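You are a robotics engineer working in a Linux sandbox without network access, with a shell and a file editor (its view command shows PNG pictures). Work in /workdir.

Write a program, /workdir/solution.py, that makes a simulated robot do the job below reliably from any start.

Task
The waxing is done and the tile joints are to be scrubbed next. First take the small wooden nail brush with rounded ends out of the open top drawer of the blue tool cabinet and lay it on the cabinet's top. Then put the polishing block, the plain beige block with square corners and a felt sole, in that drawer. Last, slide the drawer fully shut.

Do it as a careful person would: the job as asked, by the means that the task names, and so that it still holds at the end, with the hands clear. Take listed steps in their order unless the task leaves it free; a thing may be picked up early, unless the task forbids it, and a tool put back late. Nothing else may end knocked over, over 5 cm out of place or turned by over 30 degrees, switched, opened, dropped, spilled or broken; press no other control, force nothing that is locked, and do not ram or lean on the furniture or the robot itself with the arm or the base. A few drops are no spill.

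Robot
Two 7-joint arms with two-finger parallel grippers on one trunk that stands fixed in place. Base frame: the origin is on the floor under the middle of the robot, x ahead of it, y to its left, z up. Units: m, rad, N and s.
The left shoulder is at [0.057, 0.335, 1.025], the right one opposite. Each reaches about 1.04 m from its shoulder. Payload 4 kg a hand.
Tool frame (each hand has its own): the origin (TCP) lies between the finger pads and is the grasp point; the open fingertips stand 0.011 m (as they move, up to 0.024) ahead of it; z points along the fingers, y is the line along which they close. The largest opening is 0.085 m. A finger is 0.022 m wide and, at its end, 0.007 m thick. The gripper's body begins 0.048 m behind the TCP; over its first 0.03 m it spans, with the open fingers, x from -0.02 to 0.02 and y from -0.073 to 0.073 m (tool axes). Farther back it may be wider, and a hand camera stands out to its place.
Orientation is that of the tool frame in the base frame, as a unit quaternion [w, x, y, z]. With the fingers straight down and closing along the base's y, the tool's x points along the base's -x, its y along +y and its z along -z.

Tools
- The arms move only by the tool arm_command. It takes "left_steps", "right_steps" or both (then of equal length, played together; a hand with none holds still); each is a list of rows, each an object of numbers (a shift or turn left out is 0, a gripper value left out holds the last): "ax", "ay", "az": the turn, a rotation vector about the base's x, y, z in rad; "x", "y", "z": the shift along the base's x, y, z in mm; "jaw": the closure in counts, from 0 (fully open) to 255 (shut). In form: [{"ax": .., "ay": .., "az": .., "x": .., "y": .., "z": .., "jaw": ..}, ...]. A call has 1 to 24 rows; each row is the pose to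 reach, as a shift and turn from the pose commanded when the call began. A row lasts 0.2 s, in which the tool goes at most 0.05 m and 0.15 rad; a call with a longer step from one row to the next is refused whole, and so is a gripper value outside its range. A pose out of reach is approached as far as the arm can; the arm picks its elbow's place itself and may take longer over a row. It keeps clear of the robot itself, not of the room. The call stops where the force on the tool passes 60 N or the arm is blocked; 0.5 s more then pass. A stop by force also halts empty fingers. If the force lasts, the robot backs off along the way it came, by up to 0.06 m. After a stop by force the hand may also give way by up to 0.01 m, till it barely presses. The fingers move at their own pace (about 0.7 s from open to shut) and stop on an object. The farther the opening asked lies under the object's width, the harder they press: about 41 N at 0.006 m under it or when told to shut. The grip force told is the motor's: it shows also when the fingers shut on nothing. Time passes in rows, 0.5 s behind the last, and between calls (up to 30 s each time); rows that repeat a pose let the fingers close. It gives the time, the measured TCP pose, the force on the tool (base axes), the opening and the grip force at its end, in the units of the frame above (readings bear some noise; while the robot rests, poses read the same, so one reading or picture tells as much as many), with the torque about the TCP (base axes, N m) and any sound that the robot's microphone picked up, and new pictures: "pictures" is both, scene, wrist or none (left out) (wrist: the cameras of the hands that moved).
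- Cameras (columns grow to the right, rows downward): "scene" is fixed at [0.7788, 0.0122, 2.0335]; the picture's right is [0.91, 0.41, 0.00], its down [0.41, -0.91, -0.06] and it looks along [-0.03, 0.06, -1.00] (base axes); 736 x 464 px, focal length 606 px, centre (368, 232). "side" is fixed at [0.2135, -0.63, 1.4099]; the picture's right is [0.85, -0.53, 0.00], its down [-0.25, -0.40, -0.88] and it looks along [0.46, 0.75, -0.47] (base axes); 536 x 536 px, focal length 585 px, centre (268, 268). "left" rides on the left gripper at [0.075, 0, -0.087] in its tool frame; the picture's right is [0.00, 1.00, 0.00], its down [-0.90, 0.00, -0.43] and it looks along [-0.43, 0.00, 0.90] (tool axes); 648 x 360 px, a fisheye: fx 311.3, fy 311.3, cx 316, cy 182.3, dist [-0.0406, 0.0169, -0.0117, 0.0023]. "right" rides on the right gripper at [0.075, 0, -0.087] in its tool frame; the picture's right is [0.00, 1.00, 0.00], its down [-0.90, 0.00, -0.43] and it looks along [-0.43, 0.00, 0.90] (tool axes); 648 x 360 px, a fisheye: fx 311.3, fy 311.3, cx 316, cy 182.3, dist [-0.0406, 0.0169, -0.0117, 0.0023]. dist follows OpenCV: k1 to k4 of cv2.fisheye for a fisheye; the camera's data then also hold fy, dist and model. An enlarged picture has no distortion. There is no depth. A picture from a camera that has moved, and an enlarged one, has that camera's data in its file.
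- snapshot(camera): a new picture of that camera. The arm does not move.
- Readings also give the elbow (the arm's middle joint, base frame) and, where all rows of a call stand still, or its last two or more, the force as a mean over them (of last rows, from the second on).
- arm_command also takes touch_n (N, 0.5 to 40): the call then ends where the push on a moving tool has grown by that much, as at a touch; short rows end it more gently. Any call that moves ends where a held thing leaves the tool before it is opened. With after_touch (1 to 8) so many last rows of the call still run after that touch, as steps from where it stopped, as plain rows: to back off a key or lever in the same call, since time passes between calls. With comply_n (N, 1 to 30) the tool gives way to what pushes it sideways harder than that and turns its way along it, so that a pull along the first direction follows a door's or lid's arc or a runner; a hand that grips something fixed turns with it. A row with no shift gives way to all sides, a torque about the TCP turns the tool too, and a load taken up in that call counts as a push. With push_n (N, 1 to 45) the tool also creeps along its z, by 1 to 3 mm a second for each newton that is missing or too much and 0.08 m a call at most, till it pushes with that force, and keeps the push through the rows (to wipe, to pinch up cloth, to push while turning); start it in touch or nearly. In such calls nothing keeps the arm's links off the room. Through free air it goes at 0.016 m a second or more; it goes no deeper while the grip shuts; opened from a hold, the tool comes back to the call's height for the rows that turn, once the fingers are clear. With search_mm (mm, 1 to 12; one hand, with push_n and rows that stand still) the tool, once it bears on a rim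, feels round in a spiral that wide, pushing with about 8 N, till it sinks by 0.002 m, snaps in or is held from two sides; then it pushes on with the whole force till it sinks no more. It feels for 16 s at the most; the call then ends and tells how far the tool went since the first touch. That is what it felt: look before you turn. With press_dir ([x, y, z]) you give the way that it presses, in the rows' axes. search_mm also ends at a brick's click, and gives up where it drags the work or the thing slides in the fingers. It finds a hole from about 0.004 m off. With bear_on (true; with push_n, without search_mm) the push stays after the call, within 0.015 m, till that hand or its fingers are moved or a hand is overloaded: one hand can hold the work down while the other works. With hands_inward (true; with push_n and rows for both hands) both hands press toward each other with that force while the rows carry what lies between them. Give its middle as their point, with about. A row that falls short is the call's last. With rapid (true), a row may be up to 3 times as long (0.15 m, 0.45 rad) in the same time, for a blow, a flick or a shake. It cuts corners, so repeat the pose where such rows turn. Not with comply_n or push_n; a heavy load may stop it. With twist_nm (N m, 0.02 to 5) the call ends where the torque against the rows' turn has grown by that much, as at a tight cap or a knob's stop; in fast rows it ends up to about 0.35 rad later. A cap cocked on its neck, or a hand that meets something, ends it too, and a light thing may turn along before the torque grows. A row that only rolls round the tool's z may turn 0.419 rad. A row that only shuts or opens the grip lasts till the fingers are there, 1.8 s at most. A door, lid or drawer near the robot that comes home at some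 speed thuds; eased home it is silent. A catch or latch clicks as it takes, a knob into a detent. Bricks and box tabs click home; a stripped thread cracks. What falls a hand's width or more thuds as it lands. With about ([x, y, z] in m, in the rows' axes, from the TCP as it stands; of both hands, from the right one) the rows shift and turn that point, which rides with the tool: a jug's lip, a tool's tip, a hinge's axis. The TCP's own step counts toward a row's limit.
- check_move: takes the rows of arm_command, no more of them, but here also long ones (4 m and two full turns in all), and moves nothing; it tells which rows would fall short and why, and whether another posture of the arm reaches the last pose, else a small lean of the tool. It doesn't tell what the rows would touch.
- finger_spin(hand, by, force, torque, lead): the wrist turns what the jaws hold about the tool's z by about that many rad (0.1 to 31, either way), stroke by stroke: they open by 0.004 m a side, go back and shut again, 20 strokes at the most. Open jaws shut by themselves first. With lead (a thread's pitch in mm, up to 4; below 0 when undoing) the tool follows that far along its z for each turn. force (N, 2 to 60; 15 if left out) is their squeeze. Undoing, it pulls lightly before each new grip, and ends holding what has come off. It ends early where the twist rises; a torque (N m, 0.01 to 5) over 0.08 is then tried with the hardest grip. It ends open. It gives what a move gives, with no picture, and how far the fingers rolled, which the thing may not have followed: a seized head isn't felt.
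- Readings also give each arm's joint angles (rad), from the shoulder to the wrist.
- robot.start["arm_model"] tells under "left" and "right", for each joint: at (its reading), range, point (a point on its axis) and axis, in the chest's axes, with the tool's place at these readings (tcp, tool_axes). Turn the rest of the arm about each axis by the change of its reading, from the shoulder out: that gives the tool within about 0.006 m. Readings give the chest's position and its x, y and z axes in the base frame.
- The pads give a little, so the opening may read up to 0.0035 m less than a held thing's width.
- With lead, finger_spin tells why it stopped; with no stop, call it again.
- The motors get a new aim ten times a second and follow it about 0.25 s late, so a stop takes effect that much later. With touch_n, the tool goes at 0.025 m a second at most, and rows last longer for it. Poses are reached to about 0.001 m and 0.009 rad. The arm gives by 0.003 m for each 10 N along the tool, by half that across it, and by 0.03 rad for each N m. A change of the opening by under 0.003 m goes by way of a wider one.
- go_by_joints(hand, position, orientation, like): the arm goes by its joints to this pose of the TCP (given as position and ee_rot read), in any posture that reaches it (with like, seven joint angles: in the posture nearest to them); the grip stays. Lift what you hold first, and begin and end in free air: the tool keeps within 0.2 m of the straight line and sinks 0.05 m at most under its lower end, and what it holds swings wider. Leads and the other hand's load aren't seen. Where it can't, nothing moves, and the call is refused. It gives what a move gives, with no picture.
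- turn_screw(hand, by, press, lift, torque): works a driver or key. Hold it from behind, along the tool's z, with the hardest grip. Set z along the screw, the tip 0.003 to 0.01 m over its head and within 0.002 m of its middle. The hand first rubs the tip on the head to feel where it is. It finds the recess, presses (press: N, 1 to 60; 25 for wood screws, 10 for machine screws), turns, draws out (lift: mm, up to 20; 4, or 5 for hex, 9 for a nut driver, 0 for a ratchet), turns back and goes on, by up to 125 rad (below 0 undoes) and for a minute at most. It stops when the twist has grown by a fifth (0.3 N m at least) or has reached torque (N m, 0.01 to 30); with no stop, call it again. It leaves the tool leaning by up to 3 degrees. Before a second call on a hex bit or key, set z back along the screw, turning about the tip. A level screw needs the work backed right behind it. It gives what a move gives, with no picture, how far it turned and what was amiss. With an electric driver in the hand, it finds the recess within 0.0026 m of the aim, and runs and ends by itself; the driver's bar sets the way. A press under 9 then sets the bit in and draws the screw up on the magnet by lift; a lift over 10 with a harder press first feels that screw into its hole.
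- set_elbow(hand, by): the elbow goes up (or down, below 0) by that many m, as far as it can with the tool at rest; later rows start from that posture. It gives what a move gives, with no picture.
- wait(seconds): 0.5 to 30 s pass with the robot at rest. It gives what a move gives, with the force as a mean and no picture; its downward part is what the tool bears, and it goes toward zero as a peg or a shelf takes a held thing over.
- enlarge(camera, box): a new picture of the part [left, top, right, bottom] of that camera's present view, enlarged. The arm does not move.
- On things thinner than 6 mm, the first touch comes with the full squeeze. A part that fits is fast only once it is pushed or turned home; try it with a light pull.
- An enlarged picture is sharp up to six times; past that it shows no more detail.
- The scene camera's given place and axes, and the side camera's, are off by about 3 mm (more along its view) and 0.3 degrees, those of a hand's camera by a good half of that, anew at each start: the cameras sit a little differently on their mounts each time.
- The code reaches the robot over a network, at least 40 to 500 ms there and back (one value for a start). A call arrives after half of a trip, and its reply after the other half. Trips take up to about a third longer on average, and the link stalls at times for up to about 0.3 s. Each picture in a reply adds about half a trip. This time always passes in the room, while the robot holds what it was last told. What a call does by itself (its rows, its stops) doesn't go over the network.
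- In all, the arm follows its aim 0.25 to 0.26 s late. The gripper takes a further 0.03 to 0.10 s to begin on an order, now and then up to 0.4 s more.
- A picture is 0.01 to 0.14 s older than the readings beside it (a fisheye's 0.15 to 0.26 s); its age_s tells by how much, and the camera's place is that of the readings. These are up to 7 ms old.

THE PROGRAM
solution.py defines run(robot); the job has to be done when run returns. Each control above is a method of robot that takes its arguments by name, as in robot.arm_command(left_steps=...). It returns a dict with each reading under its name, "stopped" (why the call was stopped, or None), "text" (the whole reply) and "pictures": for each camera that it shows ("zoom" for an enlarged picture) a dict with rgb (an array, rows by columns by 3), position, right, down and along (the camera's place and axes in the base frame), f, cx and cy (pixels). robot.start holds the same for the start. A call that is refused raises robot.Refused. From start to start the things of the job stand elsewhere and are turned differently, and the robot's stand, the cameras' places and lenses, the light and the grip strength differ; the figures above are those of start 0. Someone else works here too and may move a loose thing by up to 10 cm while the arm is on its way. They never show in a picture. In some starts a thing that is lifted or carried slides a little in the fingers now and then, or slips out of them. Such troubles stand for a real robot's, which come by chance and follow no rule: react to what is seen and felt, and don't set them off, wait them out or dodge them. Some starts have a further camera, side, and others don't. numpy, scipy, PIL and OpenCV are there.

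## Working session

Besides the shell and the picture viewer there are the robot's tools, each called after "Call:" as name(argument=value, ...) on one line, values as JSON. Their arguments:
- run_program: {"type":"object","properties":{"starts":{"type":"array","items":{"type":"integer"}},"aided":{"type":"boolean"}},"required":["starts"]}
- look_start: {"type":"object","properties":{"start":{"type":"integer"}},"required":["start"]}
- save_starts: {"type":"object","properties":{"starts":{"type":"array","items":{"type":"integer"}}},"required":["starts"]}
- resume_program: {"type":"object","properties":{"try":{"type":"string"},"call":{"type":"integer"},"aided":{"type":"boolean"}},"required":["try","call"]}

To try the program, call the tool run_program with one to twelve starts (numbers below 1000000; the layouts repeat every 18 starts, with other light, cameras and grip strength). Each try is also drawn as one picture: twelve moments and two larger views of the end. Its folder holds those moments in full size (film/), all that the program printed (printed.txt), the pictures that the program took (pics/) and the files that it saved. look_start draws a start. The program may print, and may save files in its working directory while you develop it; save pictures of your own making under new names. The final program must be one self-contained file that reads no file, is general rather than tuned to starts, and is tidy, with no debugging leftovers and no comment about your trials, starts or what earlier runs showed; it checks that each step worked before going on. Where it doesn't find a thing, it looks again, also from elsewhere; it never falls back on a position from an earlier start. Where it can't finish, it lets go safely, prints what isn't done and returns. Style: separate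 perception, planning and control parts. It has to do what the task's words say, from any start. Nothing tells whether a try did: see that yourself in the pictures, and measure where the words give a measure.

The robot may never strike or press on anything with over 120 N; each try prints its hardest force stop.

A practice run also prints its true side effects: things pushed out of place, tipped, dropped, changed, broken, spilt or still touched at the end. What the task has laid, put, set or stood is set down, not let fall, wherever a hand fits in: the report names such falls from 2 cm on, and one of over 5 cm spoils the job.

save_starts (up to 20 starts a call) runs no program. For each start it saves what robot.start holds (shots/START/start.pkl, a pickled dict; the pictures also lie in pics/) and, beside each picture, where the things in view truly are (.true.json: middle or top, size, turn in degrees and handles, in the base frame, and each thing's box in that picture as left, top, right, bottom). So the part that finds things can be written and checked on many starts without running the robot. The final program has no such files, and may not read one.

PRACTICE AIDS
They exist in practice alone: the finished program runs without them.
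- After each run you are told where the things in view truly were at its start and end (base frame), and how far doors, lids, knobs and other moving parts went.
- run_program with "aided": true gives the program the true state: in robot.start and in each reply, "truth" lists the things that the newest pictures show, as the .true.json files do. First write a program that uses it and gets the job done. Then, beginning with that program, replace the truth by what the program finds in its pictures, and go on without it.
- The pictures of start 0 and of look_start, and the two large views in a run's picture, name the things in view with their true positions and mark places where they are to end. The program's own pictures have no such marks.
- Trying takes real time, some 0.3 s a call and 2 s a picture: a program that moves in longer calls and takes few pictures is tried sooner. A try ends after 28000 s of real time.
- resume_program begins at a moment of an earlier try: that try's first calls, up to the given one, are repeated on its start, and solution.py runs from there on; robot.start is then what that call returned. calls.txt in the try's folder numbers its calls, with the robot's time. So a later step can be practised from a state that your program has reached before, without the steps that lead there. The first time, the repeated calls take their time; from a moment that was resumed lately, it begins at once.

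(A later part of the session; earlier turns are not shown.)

```bash
cd /workdir; ls dev dev/parts; wc -l dev/parts/*; cat dev/build.sh; cat dev/parts/1_shapes.py
```

```text
dev:
avg.py
build.sh
colours.py
common.py
geo.py
grip.py
kin0.py
m0.png
m1.png
m2.png
montage.py
out.txt
ov2.py
overview.py
parts
probe_base.py
sol.py
t_bottle.py
t_dims.py
t_perc.py

dev/parts:
1_shapes.py
2_body.py
3_perception.py
  180 dev/parts/1_shapes.py
  156 dev/parts/2_body.py
  432 dev/parts/3_perception.py
  768 total
cd /workdir; cat dev/parts/[0-9]*.py > dev/sol.py; [ "$1" = dev ] || cp dev/sol.py solution.py
"""Take the nail brush out of the tool cabinet's top drawer and lay it on the cabinet,
put the polishing block into that drawer, and slide the drawer shut.

The parts, in order: shapes, the robot's body, perception, planning, control, the job.
Units are m, rad and N; places are in the base frame unless they are called u and v.
"""
import itertools
from dataclasses import dataclass, replace

import cv2
import numpy as np
from scipy.spatial.transform import Rotation

# ======================================================================================
# Shapes
# ======================================================================================

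# The cabinet in its own frame: the origin is in the middle of its top, u points the way
# the drawer shuts, v to the left. The drawer's u values hold when it is shut.
MAT_Z, RIM_Z = 0.960, 0.972
MAT_U, MAT_V = 0.221, 0.331
BODY_U, BODY_V = 0.230, 0.340
LINTEL_Z = 0.935
FLOOR_Z, WALL_Z, PANEL_Z = 0.852, 0.917, 0.933
INSIDE_U, INSIDE_V = -0.211, 0.300
PANEL_U, PANEL_V = (-0.230, -0.214), 0.316
PULL_U, PULL_V, PULL_Z = -0.264, 0.290, (0.910, 0.931)
FULLY_OUT = 0.375


def unit(angle):
    """The level unit vector, or vectors, at an angle about z."""
    return np.stack([np.cos(angle), np.sin(angle), np.zeros_like(angle)], -1)


def wrap(angle, period=2 * np.pi):
    return (angle + period / 2) % period - period / 2


def turned(points, angle):
    """Points (..., 3) turned about z."""
    c, s = np.cos(angle), np.sin(angle)
    x, y, z = np.moveaxis(np.asarray(points, float), -1, 0)
    return np.stack(np.broadcast_arrays(c * x - s * y, s * x + c * y, z), -1)


def lattice(*ranges):
    """All combinations of the given values, one in a row."""
    return np.stack(np.meshgrid(*ranges, indexing="ij"), -1).reshape(-1, len(ranges))


def outline_distance(x, y, half, radius):
    """Signed distance from a rectangle with rounded corners."""
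    dx, dy = np.abs(x) - half[0] + radius, np.abs(y) - half[1] + radius
    return np.hypot(np.maximum(dx, 0), np.maximum(dy, 0)) + np.minimum(np.maximum(dx, dy), 0) - radius


@dataclass(frozen=True)
class Box:
    """An upright box with rounded upright edges; margin is extra room to be left round it."""
    name: str
    x: float
    y: float
    yaw: float
    half: tuple
    z: tuple
    radius: float = 0.0
    margin: float = 0.0

    def local(self, points):
        c, s = np.cos(self.yaw).item(), np.sin(self.yaw).item()
        dx, dy = points[..., 0] - float(self.x), points[..., 1] - float(self.y)
        return c * dx + s * dy, c * dy - s * dx, points[..., 2]

    def level_distance(self, points):
        return outline_distance(*self.local(points)[:2], self.half, self.radius)

    def distance(self, points):
        side = self.level_distance(points)
        up = np.maximum(self.z[0] - points[..., 2], points[..., 2] - self.z[1])
        return np.hypot(np.maximum(side, 0), np.maximum(up, 0)) + np.minimum(np.maximum(side, up), 0)

    def hides(self, points, eye):
        """Whether the box stands between each point and the eye."""
        enter, leave = 0.0, 1.0
        spans = ((-self.half[0], self.half[0]), (-self.half[1], self.half[1]), self.z)
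        for a, b, (low, high) in zip(self.local(points), self.local(eye), spans):
            step = np.where(np.abs(b - a) < 1e-9, 1e-9, b - a)
            first, second = (low - a) / step, (high - a) / step
            enter = np.maximum(enter, np.minimum(first, second))
            leave = np.minimum(leave, np.maximum(first, second))
        return enter < leave


@dataclass(frozen=True)
class Cabinet:
    """Where the cabinet stands and how far its top drawer is out."""
    x: float
    y: float
    yaw: float
    out: float

    def to_base(self, uvz):
        return turned(uvz, self.yaw) + [self.x, self.y, 0]

    def to_local(self, points):
        return turned(np.asarray(points, float) - [self.x, self.y, 0], -self.yaw)

    def box(self, name, u, v, z, margin=0.0):
        x, y, _ = self.to_base([np.mean(u), np.mean(v), 0])
        return Box(name, x, y, self.yaw, (float(np.ptp(u)) / 2, float(np.ptp(v)) / 2), z, 0.0, margin)

    def body(self):
        across, along, rim = (-BODY_V, BODY_V), (-BODY_U, BODY_U), (LINTEL_Z, RIM_Z)
        return [self.box("mat", (-MAT_U, MAT_U), (-MAT_V, MAT_V), (LINTEL_Z, MAT_Z)),
                self.box("rim", (-BODY_U, -MAT_U), across, rim),
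                self.box("rim", (MAT_U, BODY_U), across, rim),
                self.box("rim", along, (-BODY_V, -MAT_V), (0.0, RIM_Z)),
                self.box("rim", along, (MAT_V, BODY_V), (0.0, RIM_Z))]

    def drawer(self):
        front, sides = INSIDE_U - self.out, (INSIDE_U - self.out, -BODY_U + 0.1)
        return [self.box("floor", (front, MAT_U), (-PANEL_V, PANEL_V), (0.8, FLOOR_Z)),
                self.box("wall", sides, (-PANEL_V, -INSIDE_V), (0.8, WALL_Z)),
                self.box("wall", sides, (INSIDE_V, PANEL_V), (0.8, WALL_Z)),
                self.box("panel", (PANEL_U[0] - self.out, front), (-PANEL_V, PANEL_V), (0.8, PANEL_Z)),
                self.box("pull", (PULL_U - self.out, PANEL_U[0] - self.out), (-PULL_V, PULL_V), PULL_Z)]

    def neighbours(self):
        """The rack, the wall and the work table, which the cabinet stands between."""
        return [self.box("rack", (-0.235, 0.24), (-1.5, -0.435), (0.0, 2.0), 0.015),
                self.box("room wall", (0.25, 1.0), (-2.0, 2.0), (0.0, 3.0), 0.015),
                self.box("table", (-1.9, -0.53), (0.33, 1.1), (0.0, 0.93), 0.01),
                self.box("table things", (-1.9, -0.62), (0.48, 1.1), (0.0, 1.12), 0.01)]


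@dataclass(frozen=True)
class Rest:
    """One way in which a thing can lie: its size then, and the part of it that is wood."""
    name: str
    size: tuple
    wood_y: tuple
    wood_z: tuple
    radius: float
    bevel: float


@dataclass(frozen=True)
class Kind:
    name: str
    rests: tuple


BRUSH = Kind("nail brush", (
    Rest("upright", (0.095, 0.036, 0.034), (-0.018, 0.018), (0.015, 0.034), 0.012, 0.005),))
BLOCK = Kind("polishing block", (
    Rest("upright", (0.080, 0.050, 0.032), (-0.025, 0.025), (0.006, 0.032), 0.004, 0.004),))


@dataclass(frozen=True)
class Thing:
    """The brush or the block where it lies; z is the height of what it lies on."""
    kind: Kind
    rest: Rest
    x: float
    y: float
    z: float
    yaw: float
    quality: float = 1.0

    @property
    def foot(self):
        return np.array([self.x, self.y, self.z])

    def box(self):
        length, width, height = self.rest.size
        return Box(self.kind.name, self.x, self.y, self.yaw, (length / 2, width / 2),
                   (self.z, self.z + height), self.rest.radius)
```

```bash
cd /workdir; cat dev/parts/2_body.py; cat dev/common.py; cat dev/t_perc.py; cat dev/probe_base.py
```

```text
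# ======================================================================================
# The robot's body
# ======================================================================================

HANDS = ("left", "right")
OPEN = 0.085
WRIST_TO_TCP = 0.3095
ARM_REACH = 0.727
CAMERA_AT = np.array([0.075, 0.0, -0.087])
TRUNK = [Box("stand", 0.0, 0.0, 0.0, (0.15, 0.43), (0.0, 0.90)),
         Box("mast", -0.02, 0.0, 0.0, (0.04, 0.04), (0.0, 2.0), 0.04, 0.01)]


def tool_axes(poses):
    """Rotation matrices of poses (x, y, z, yaw, tilt, roll).

    Without tilt and roll the fingers point down and the hand camera is on the side that
    yaw points to. Tilt swings the fingers toward that side, roll leans them to its left.
    """
    poses = np.asarray(poses, float)
    angles = poses[..., [3, 5, 4]].reshape(-1, 3) * [1, 1, -1]
    axes = Rotation.from_euler("ZXY", angles).as_matrix() * [1, -1, -1]
    return axes.reshape(poses.shape[:-1] + (3, 3))


def pose_of(position, axes):
    yaw, roll, tilt = Rotation.from_matrix(axes * [1, -1, -1]).as_euler("ZXY")
    return np.array([*position, yaw, -tilt, roll])


def fingertip(opening):
    """How far the fingertips stand ahead of the TCP."""
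    return np.sqrt(0.057 ** 2 - (np.asarray(opening) / 2 - 0.0052) ** 2) - 0.0322


def hand_balls(opening):
    """Balls (x, y, z, radius) in the tool frame that fill the fingers, the hand and its fittings."""
    half, tip = opening / 2, float(fingertip(opening))
    swing = 0.8 * (1 - opening / OPEN) - 0.12
    knuckle = np.array([0.0306 + 0.0317 * np.cos(swing), -0.0836 + 0.0317 * np.sin(swing)])
    outer, inner = np.array([half + 0.0257, tip - 0.051]), np.array([half + 0.009, tip - 0.043])
    balls = []
    for side, face in itertools.product((-1, 1), repeat=2):
        balls += [(0.0075 * face, side * (half + 0.0035), tip - 0.0035, 0.0037),
                  (0.006 * face, side * (half + 0.005), tip - 0.013, 0.005),
                  (0.005 * face, side * (half + 0.0068), tip - 0.026, 0.0068),
                  (0.0125 * face, side * inner[0], inner[1], 0.0075)]
        for y, z in np.linspace(outer, knuckle, 4):
            balls.append((0.0105 * face, side * y, z, 0.009))
    for side in (-1, 1):
        balls += [(0, side * 0.018, -0.068, 0.021), (0, side * 0.035, -0.082, 0.018)]
        balls += [(-0.047, side * 0.009, z, 0.014) for z in (-0.089, -0.109)]
    balls += [(0, 0, z, 0.041) for z in (-0.112, -0.14, -0.17)]
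    balls += [(0.08, 0, -0.09, 0.025), (0.05, 0, -0.11, 0.012)]
    balls += [(x, y, -0.152, 0.018) for x in (0.052, 0.078) for y in (-0.032, 0, 0.032)]
    return np.array(balls)


def placed(balls, position, axes):
    """The centres of balls that ride on the tool, for tool frames (..., 3) and (..., 3, 3)."""
    return position[..., None, :] + balls[..., :3] @ np.swapaxes(axes, -1, -2)


class Arm:
    """The kinematics of one arm, for many postures at once."""

    # Balls along the links: from joint, to joint, how many, radius.
    LINKS = ((1, 3, 8, 0.056), (3, 5, 8, 0.050), (5, 6, 4, 0.045))

    def __init__(self, model, chest, chest_axes):
        to_base = np.array(chest_axes, float)
        self.at = np.array(model["at"])
        self.limits = np.array(model["range"])
        self.points = np.array(model["point"]) @ to_base + chest
        self.axes = np.array(model["axis"]) @ to_base
        self.axes /= np.linalg.norm(self.axes, axis=1, keepdims=True)
        self.tcp = np.array(model["tcp"]) @ to_base + chest
        self.tool = (np.array(model["tool_axes"]) @ to_base).T
        self.cross = np.cross(np.eye(3), self.axes[:, None, :])
        self.shoulder = self.points[1]
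        self.radii = np.concatenate([[radius] * count for _, _, count, radius in self.LINKS])

    def forward(self, joints):
        """TCP, tool axes, and each joint's point and axis, for postures (n, 7)."""
        turn, shift = np.tile(np.eye(3), (len(joints), 1, 1)), np.zeros((len(joints), 3))
        points, axes = [], []
        for k, angle in enumerate((joints - self.at).T):
            points.append(turn @ self.points[k] + shift)
            axes.append(turn @ self.axes[k])
            sin, cos = np.sin(angle)[:, None, None], np.cos(angle)[:, None, None]
            turn = turn @ (np.eye(3) + sin * self.cross[k] + (1 - cos) * (self.cross[k] @ self.cross[k]))
            shift = points[-1] - turn @ self.points[k]
        return turn @ self.tcp + shift, turn @ self.tool, np.stack(points, 1), np.stack(axes, 1)

    def link_balls(self, points):
        """The centres of the balls along the links, from the joints' points."""
        parts = [np.linspace(points[..., a, :], points[..., b, :], count, axis=-2) for a, b, count, _ in self.LINKS]
        return np.concatenate(parts, -2)

    def balls(self, joints, opening):
        """Balls (x, y, z, radius) that fill the whole arm in one posture."""
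        tcp, axes, points, _ = self.forward(np.array([joints], float))
        hand = hand_balls(opening)
        centres = np.vstack([self.link_balls(points)[0], placed(hand, tcp[0], axes[0])])
        return np.column_stack([centres, np.concatenate([self.radii, hand[:, 3]])])

    def follow(self, joints, position, axes, steps):
        """Bring the tool to its aim by the least joint motion, as the arm does. Gives joints and miss."""
        for step in range(steps + 1):
            tcp, now, points, hinges = self.forward(joints)
            turn = Rotation.from_matrix(axes @ np.swapaxes(now, 1, 2)).as_rotvec()
            error = np.hstack([position - tcp, 0.3 * turn])
            if step == steps:
                return joints, np.linalg.norm(error, axis=1)
            jacobian = np.concatenate([np.cross(hinges, tcp[:, None] - points), 0.3 * hinges], 2)
            normal = np.swapaxes(jacobian, 1, 2) @ jacobian + 2e-5 * np.eye(6)
            change = (jacobian @ np.linalg.solve(normal, error[..., None]))[..., 0]
            joints = joints + change / np.maximum(1, np.abs(change).max(1, keepdims=True) / 0.5)

    def solve(self, position, axes, swivel):
        """Postures that reach tool frames with the elbow swung out of the upright by swivel."""
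        upper, fore = np.linalg.norm(self.points[[3, 5]] - self.points[[1, 3]], axis=1)
        span = position - WRIST_TO_TCP * axes[:, :, 2] - self.shoulder
        length = np.linalg.norm(span, axis=1, keepdims=True)
        ahead = span / length
        along = np.minimum((upper ** 2 - fore ** 2 + length ** 2) / (2 * length), upper - 1e-3)
        left = np.cross([0, 0, 1], ahead)
        left /= np.linalg.norm(left, axis=1, keepdims=True) + 1e-9
        outward = np.cos(swivel)[:, None] * np.cross(ahead, left) + np.sin(swivel)[:, None] * left
        elbow = along * ahead + np.sqrt(upper ** 2 - along ** 2) * outward
        joints = np.zeros((len(position), 7))
        signs = np.sign(self.forward(joints[:1])[3][0, :, 2])
        frame = Rotation.identity(len(position))
        for k, link in enumerate((elbow, span - elbow, axes[:, :, 2])):
            x, y, z = frame.inv().apply(link).T
            heading, bend = np.arctan2(y, x), np.arctan2(np.hypot(x, y), z)
            if k != 1:
                back = (np.abs(heading) > 2.3) & (bend < 0.9)
                heading, bend = np.where(back, wrap(heading + np.pi), heading), np.where(back, -bend, bend)
            joints[:, 2 * k], joints[:, 2 * k + 1] = signs[2 * k] * heading, bend
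            frame = frame * Rotation.from_euler("ZY", np.column_stack([heading, bend]))
        x, y, _ = frame.inv().apply(-axes[:, :, 0]).T
        joints[:, 6] = signs[6] * np.arctan2(y, x)
        return self.follow(joints, position, axes, 4)

    def slack(self, joints):
        """How far postures are from the nearest joint limit or from the stretched arm."""
        room = np.minimum(joints - self.limits[:, 0], self.limits[:, 1] - joints)
        return np.minimum(room.min(-1), joints[..., 3] - 0.2)

    def stretch(self, poses):
        """The distance from the shoulder to where the wrist has to be."""
        wrist = poses[..., :3] - WRIST_TO_TCP * tool_axes(poses)[..., 2]
        return np.linalg.norm(wrist - self.shoulder, axis=-1)


import pickle, json, glob, numpy as np, cv2
def load(s):
    d=pickle.load(open(f'/workdir/shots/{s}/start.pkl','rb'))
    T={}
    for f in glob.glob(f'/workdir/shots/{s}/pics/*.true.json'):
        for t in json.load(open(f))['things']: T[t['name']]=t
    return d,T
def cab(T):
    c=np.array(T['cabinet top']['top']); a=np.radians(T['cabinet top']['yaw']+90)
    u=np.array([np.cos(a),np.sin(a),0]); v=np.array([-np.sin(a),np.cos(a),0])
    return c,u,v,a
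def proj(c,P):
    d=P-c['position']; x=d@c['right']; y=d@c['down']; z=d@c['along']
    if c.get('model')=='fisheye':
        r=np.hypot(x,y)+1e-12; t=np.arctan2(r,z); k=c['dist']; td=t*(1+k[0]*t**2+k[1]*t**4+k[2]*t**6+k[3]*t**8)
        return np.stack([c['cx']+c['f']*td*x/r,c['cy']+c['fy']*td*y/r],-1)
    z=np.maximum(z,1e-3)
    return np.stack([c['cx']+c['f']*x/z,c['cy']+c.get('fy',c['f'])*y/z],-1)
def grid(im,a0,b0,res,step,sa=1,sb=1):
    H,W=im.shape[:2]
    for k in range(-200,200):
        v=k*step; x=int(round(sa*(v-a0)/res)); y=int(round(sb*(v-b0)/res))
        if 0<=x<W: im[::4,x]=(0,255,0); cv2.putText(im,f'{v*100:.0f}',(x+1,12),0,0.4,(0,255,255),1)
        if 0<=y<H: im[y,::4]=(0,255,0); cv2.putText(im,f'{v*100:.0f}',(0,y-2),0,0.4,(0,255,255),1)
    return im
import sys,time; sys.path.insert(0,'/workdir/dev')
from common import *
import sol as S
np.set_printoptions(precision=1,suppress=True,linewidth=200)
def arms(d): return {h:S.Arm(d['arm_model'][h],d['chest position'],d['chest axes']) for h in S.HANDS}
def balls(d):
    A=arms(d); return np.vstack([A[h].balls(d[h+'_joint angles'],d[h+'_opening']) for h in S.HANDS])
def allstarts(): return sorted(int(p.split('/')[-1]) for p in glob.glob('/workdir/shots/*'))
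def draw(im,V,b,col=(0,255,0)):
    t=np.linspace(0,2*np.pi,41)[:-1]+0.01; r=b.radius
    o=np.stack([np.sign(np.cos(t))*(b.half[0]-r)+r*np.cos(t),np.sign(np.sin(t))*(b.half[1]-r)+r*np.sin(t),0*t],-1)
    o=np.vstack([np.linspace(p,q,4) for p,q in zip(o,np.roll(o,-1,0))])
    for z in b.z:
        px=V.project(S.turned(o,b.yaw)+[b.x,b.y,z])
        if np.abs(px).max()<3000: cv2.polylines(im,[np.round(px*8).astype(np.int32)],True,col,1,cv2.LINE_AA,3)
def tile(ims,cols,out,size=None):
    if size: ims=[cv2.resize(i,size,interpolation=cv2.INTER_AREA) for i in ims]
    H=max(i.shape[0] for i in ims); W=max(i.shape[1] for i in ims); M=np.zeros(((len(ims)+cols-1)//cols*H,cols*W,3),np.uint8)
    for k,i in enumerate(ims): M[k//cols*H:k//cols*H+i.shape[0],k%cols*W:k%cols*W+i.shape[1]]=i
    cv2.imwrite(out,M)
if __name__=='__main__':
  ims=[]
  for s in [int(a) for a in sys.argv[1:]] or allstarts():
    d,T=load(s); c,u,v,a=cab(T); t=time.time(); B=balls(d)
    V=S.View(d['pictures']['scene'],B); C=S.locate_cabinet([V],[S.View(d['pictures'][h],B) for h in S.HANDS])
    if C is None: print(s,'NO CABINET'); continue
    V.balance(C); C,dz,m,vis=S.fit_cabinet(C,[V]); o,pl=S.measure_drawer(C,[V],0.1)
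    line=f'{s:4d} cab {1000*(C.x-c[0]):5.1f} {1000*(C.y-c[1]):5.1f} {np.degrees(S.wrap(C.yaw-a)):5.2f} m{m:.2f} dz{dz*1000:.0f} v{vis:.2f} out {C.out:.3f} {o:.3f} {pl:.2f}'
    true=S.Cabinet(c[0],c[1],a,.25); V.shift(C,dz,true); things=[]
    for k,n in((S.BRUSH,'nail brush'),(S.BLOCK,'felt polishing block')):
        th=S.search_thing(k,true,[V]); g=T[n]; things.append(th)
        line+=f' | {1000*(th.x-g["centre"][0]):4.1f} {1000*(th.y-g["centre"][1]):4.1f} {np.degrees(S.wrap(th.yaw-np.radians(g["yaw"]),np.pi)):4.1f} q{th.quality:.2f}' if th else ' | none'
    cl=S.find_clutter(true,[V],{},things)
    b=cl.get('bottle'); line+=f' bottle {true.to_local([b.x,b.y,0])[:2]*1000} {np.degrees(S.wrap(b.yaw-a,np.pi)):.0f}' if b else ''
    print(line,len(cl),f'{time.time()-t:.1f}s')
    im=d['pictures']['scene']['rgb'][:,:,::-1].copy()
    for b in cl.values(): draw(im,V,b)
    P=true.to_base(S.lattice(np.arange(-.26,.3,.0017),np.arange(-.36,.36,.0017),[.96]).reshape(330,-1,3))
    im=V.sample(im,V.project(P)); cv2.putText(im,str(s),(5,20),0,.7,(0,255,255),2); ims.append(im)
  tile(ims[:16],4,'dev/m0.png')
import numpy as np, pickle
from scipy.spatial.transform import Rotation as Rot
D=Rot.from_quat([1,0,0,0]); rad=np.radians
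def ori(a,t=0,r=0): return Rot.from_euler('ZXY',[rad(a),rad(r),-rad(t)])*D
class P:
    def __init__(s,robot): s.r=robot; s.o=robot.start; s.shots={}
    def pose(s,h): return np.array(s.o[h+'_position']),Rot.from_quat(np.roll(s.o[h+'_ee_rot'],-1))
    def say(s,h,tag):
        o=s.o; print(tag,o['time_s'],o[h+'_position'],'F',o[h+'_force'],'open',o[h+'_opening'],o[h+'_grip_force'],'q',o[h+'_joint angles'],o['stopped'],{k:v for k,v in o.items() if not any(k.startswith(h_+'_') for h_ in('left','right')) and k not in('text','pictures','truth','stopped','time_s','chest position','chest axes') and 'allow' not in k})
    def go(s,h,p,r,like):
        s.o=s.r.go_by_joints(hand=h,position=[float(a) for a in p],orientation=[float(a) for a in np.roll(r.as_quat(),1)],like=like); s.say(h,'go')
    def move(s,h,p,r=None,jaw=None,step=0.03,tag='move',**kw):
        p0,r0=s.pose(h); r=r0 if r is None else r
        d=np.array(p)-p0; rv=(r*r0.inv()).as_rotvec()
        n=int(min(24,max(1,np.ceil(np.linalg.norm(d)/step),np.ceil(np.linalg.norm(rv)/0.1))))
        rows=[dict(zip(('x','y','z','ax','ay','az'),map(float,[*(d*1000*k/n),*(rv*k/n)]))) for k in range(1,n+1)]
        if jaw is not None:
            for w in rows: w['jaw']=jaw
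        s.o=s.r.arm_command(**{h+'_steps':rows},**kw); s.say(h,tag)
    def jaw(s,h,j):
        s.o=s.r.arm_command(**{h+'_steps':[{'jaw':j}]}); s.say(h,f'jaw{j}')
    def thing(s,cam,*names):
        o=s.r.snapshot(camera=cam); tr=o['truth']; tr=tr['things'] if isinstance(tr,dict) else tr
        T={t['name']:t for t in tr}
        for n in names: print('   TRUTH',{k:v for k,v in T.get(n,{}).items() if k in('name','centre','yaw','tilt','now','foot_top_z')})
        return T
```

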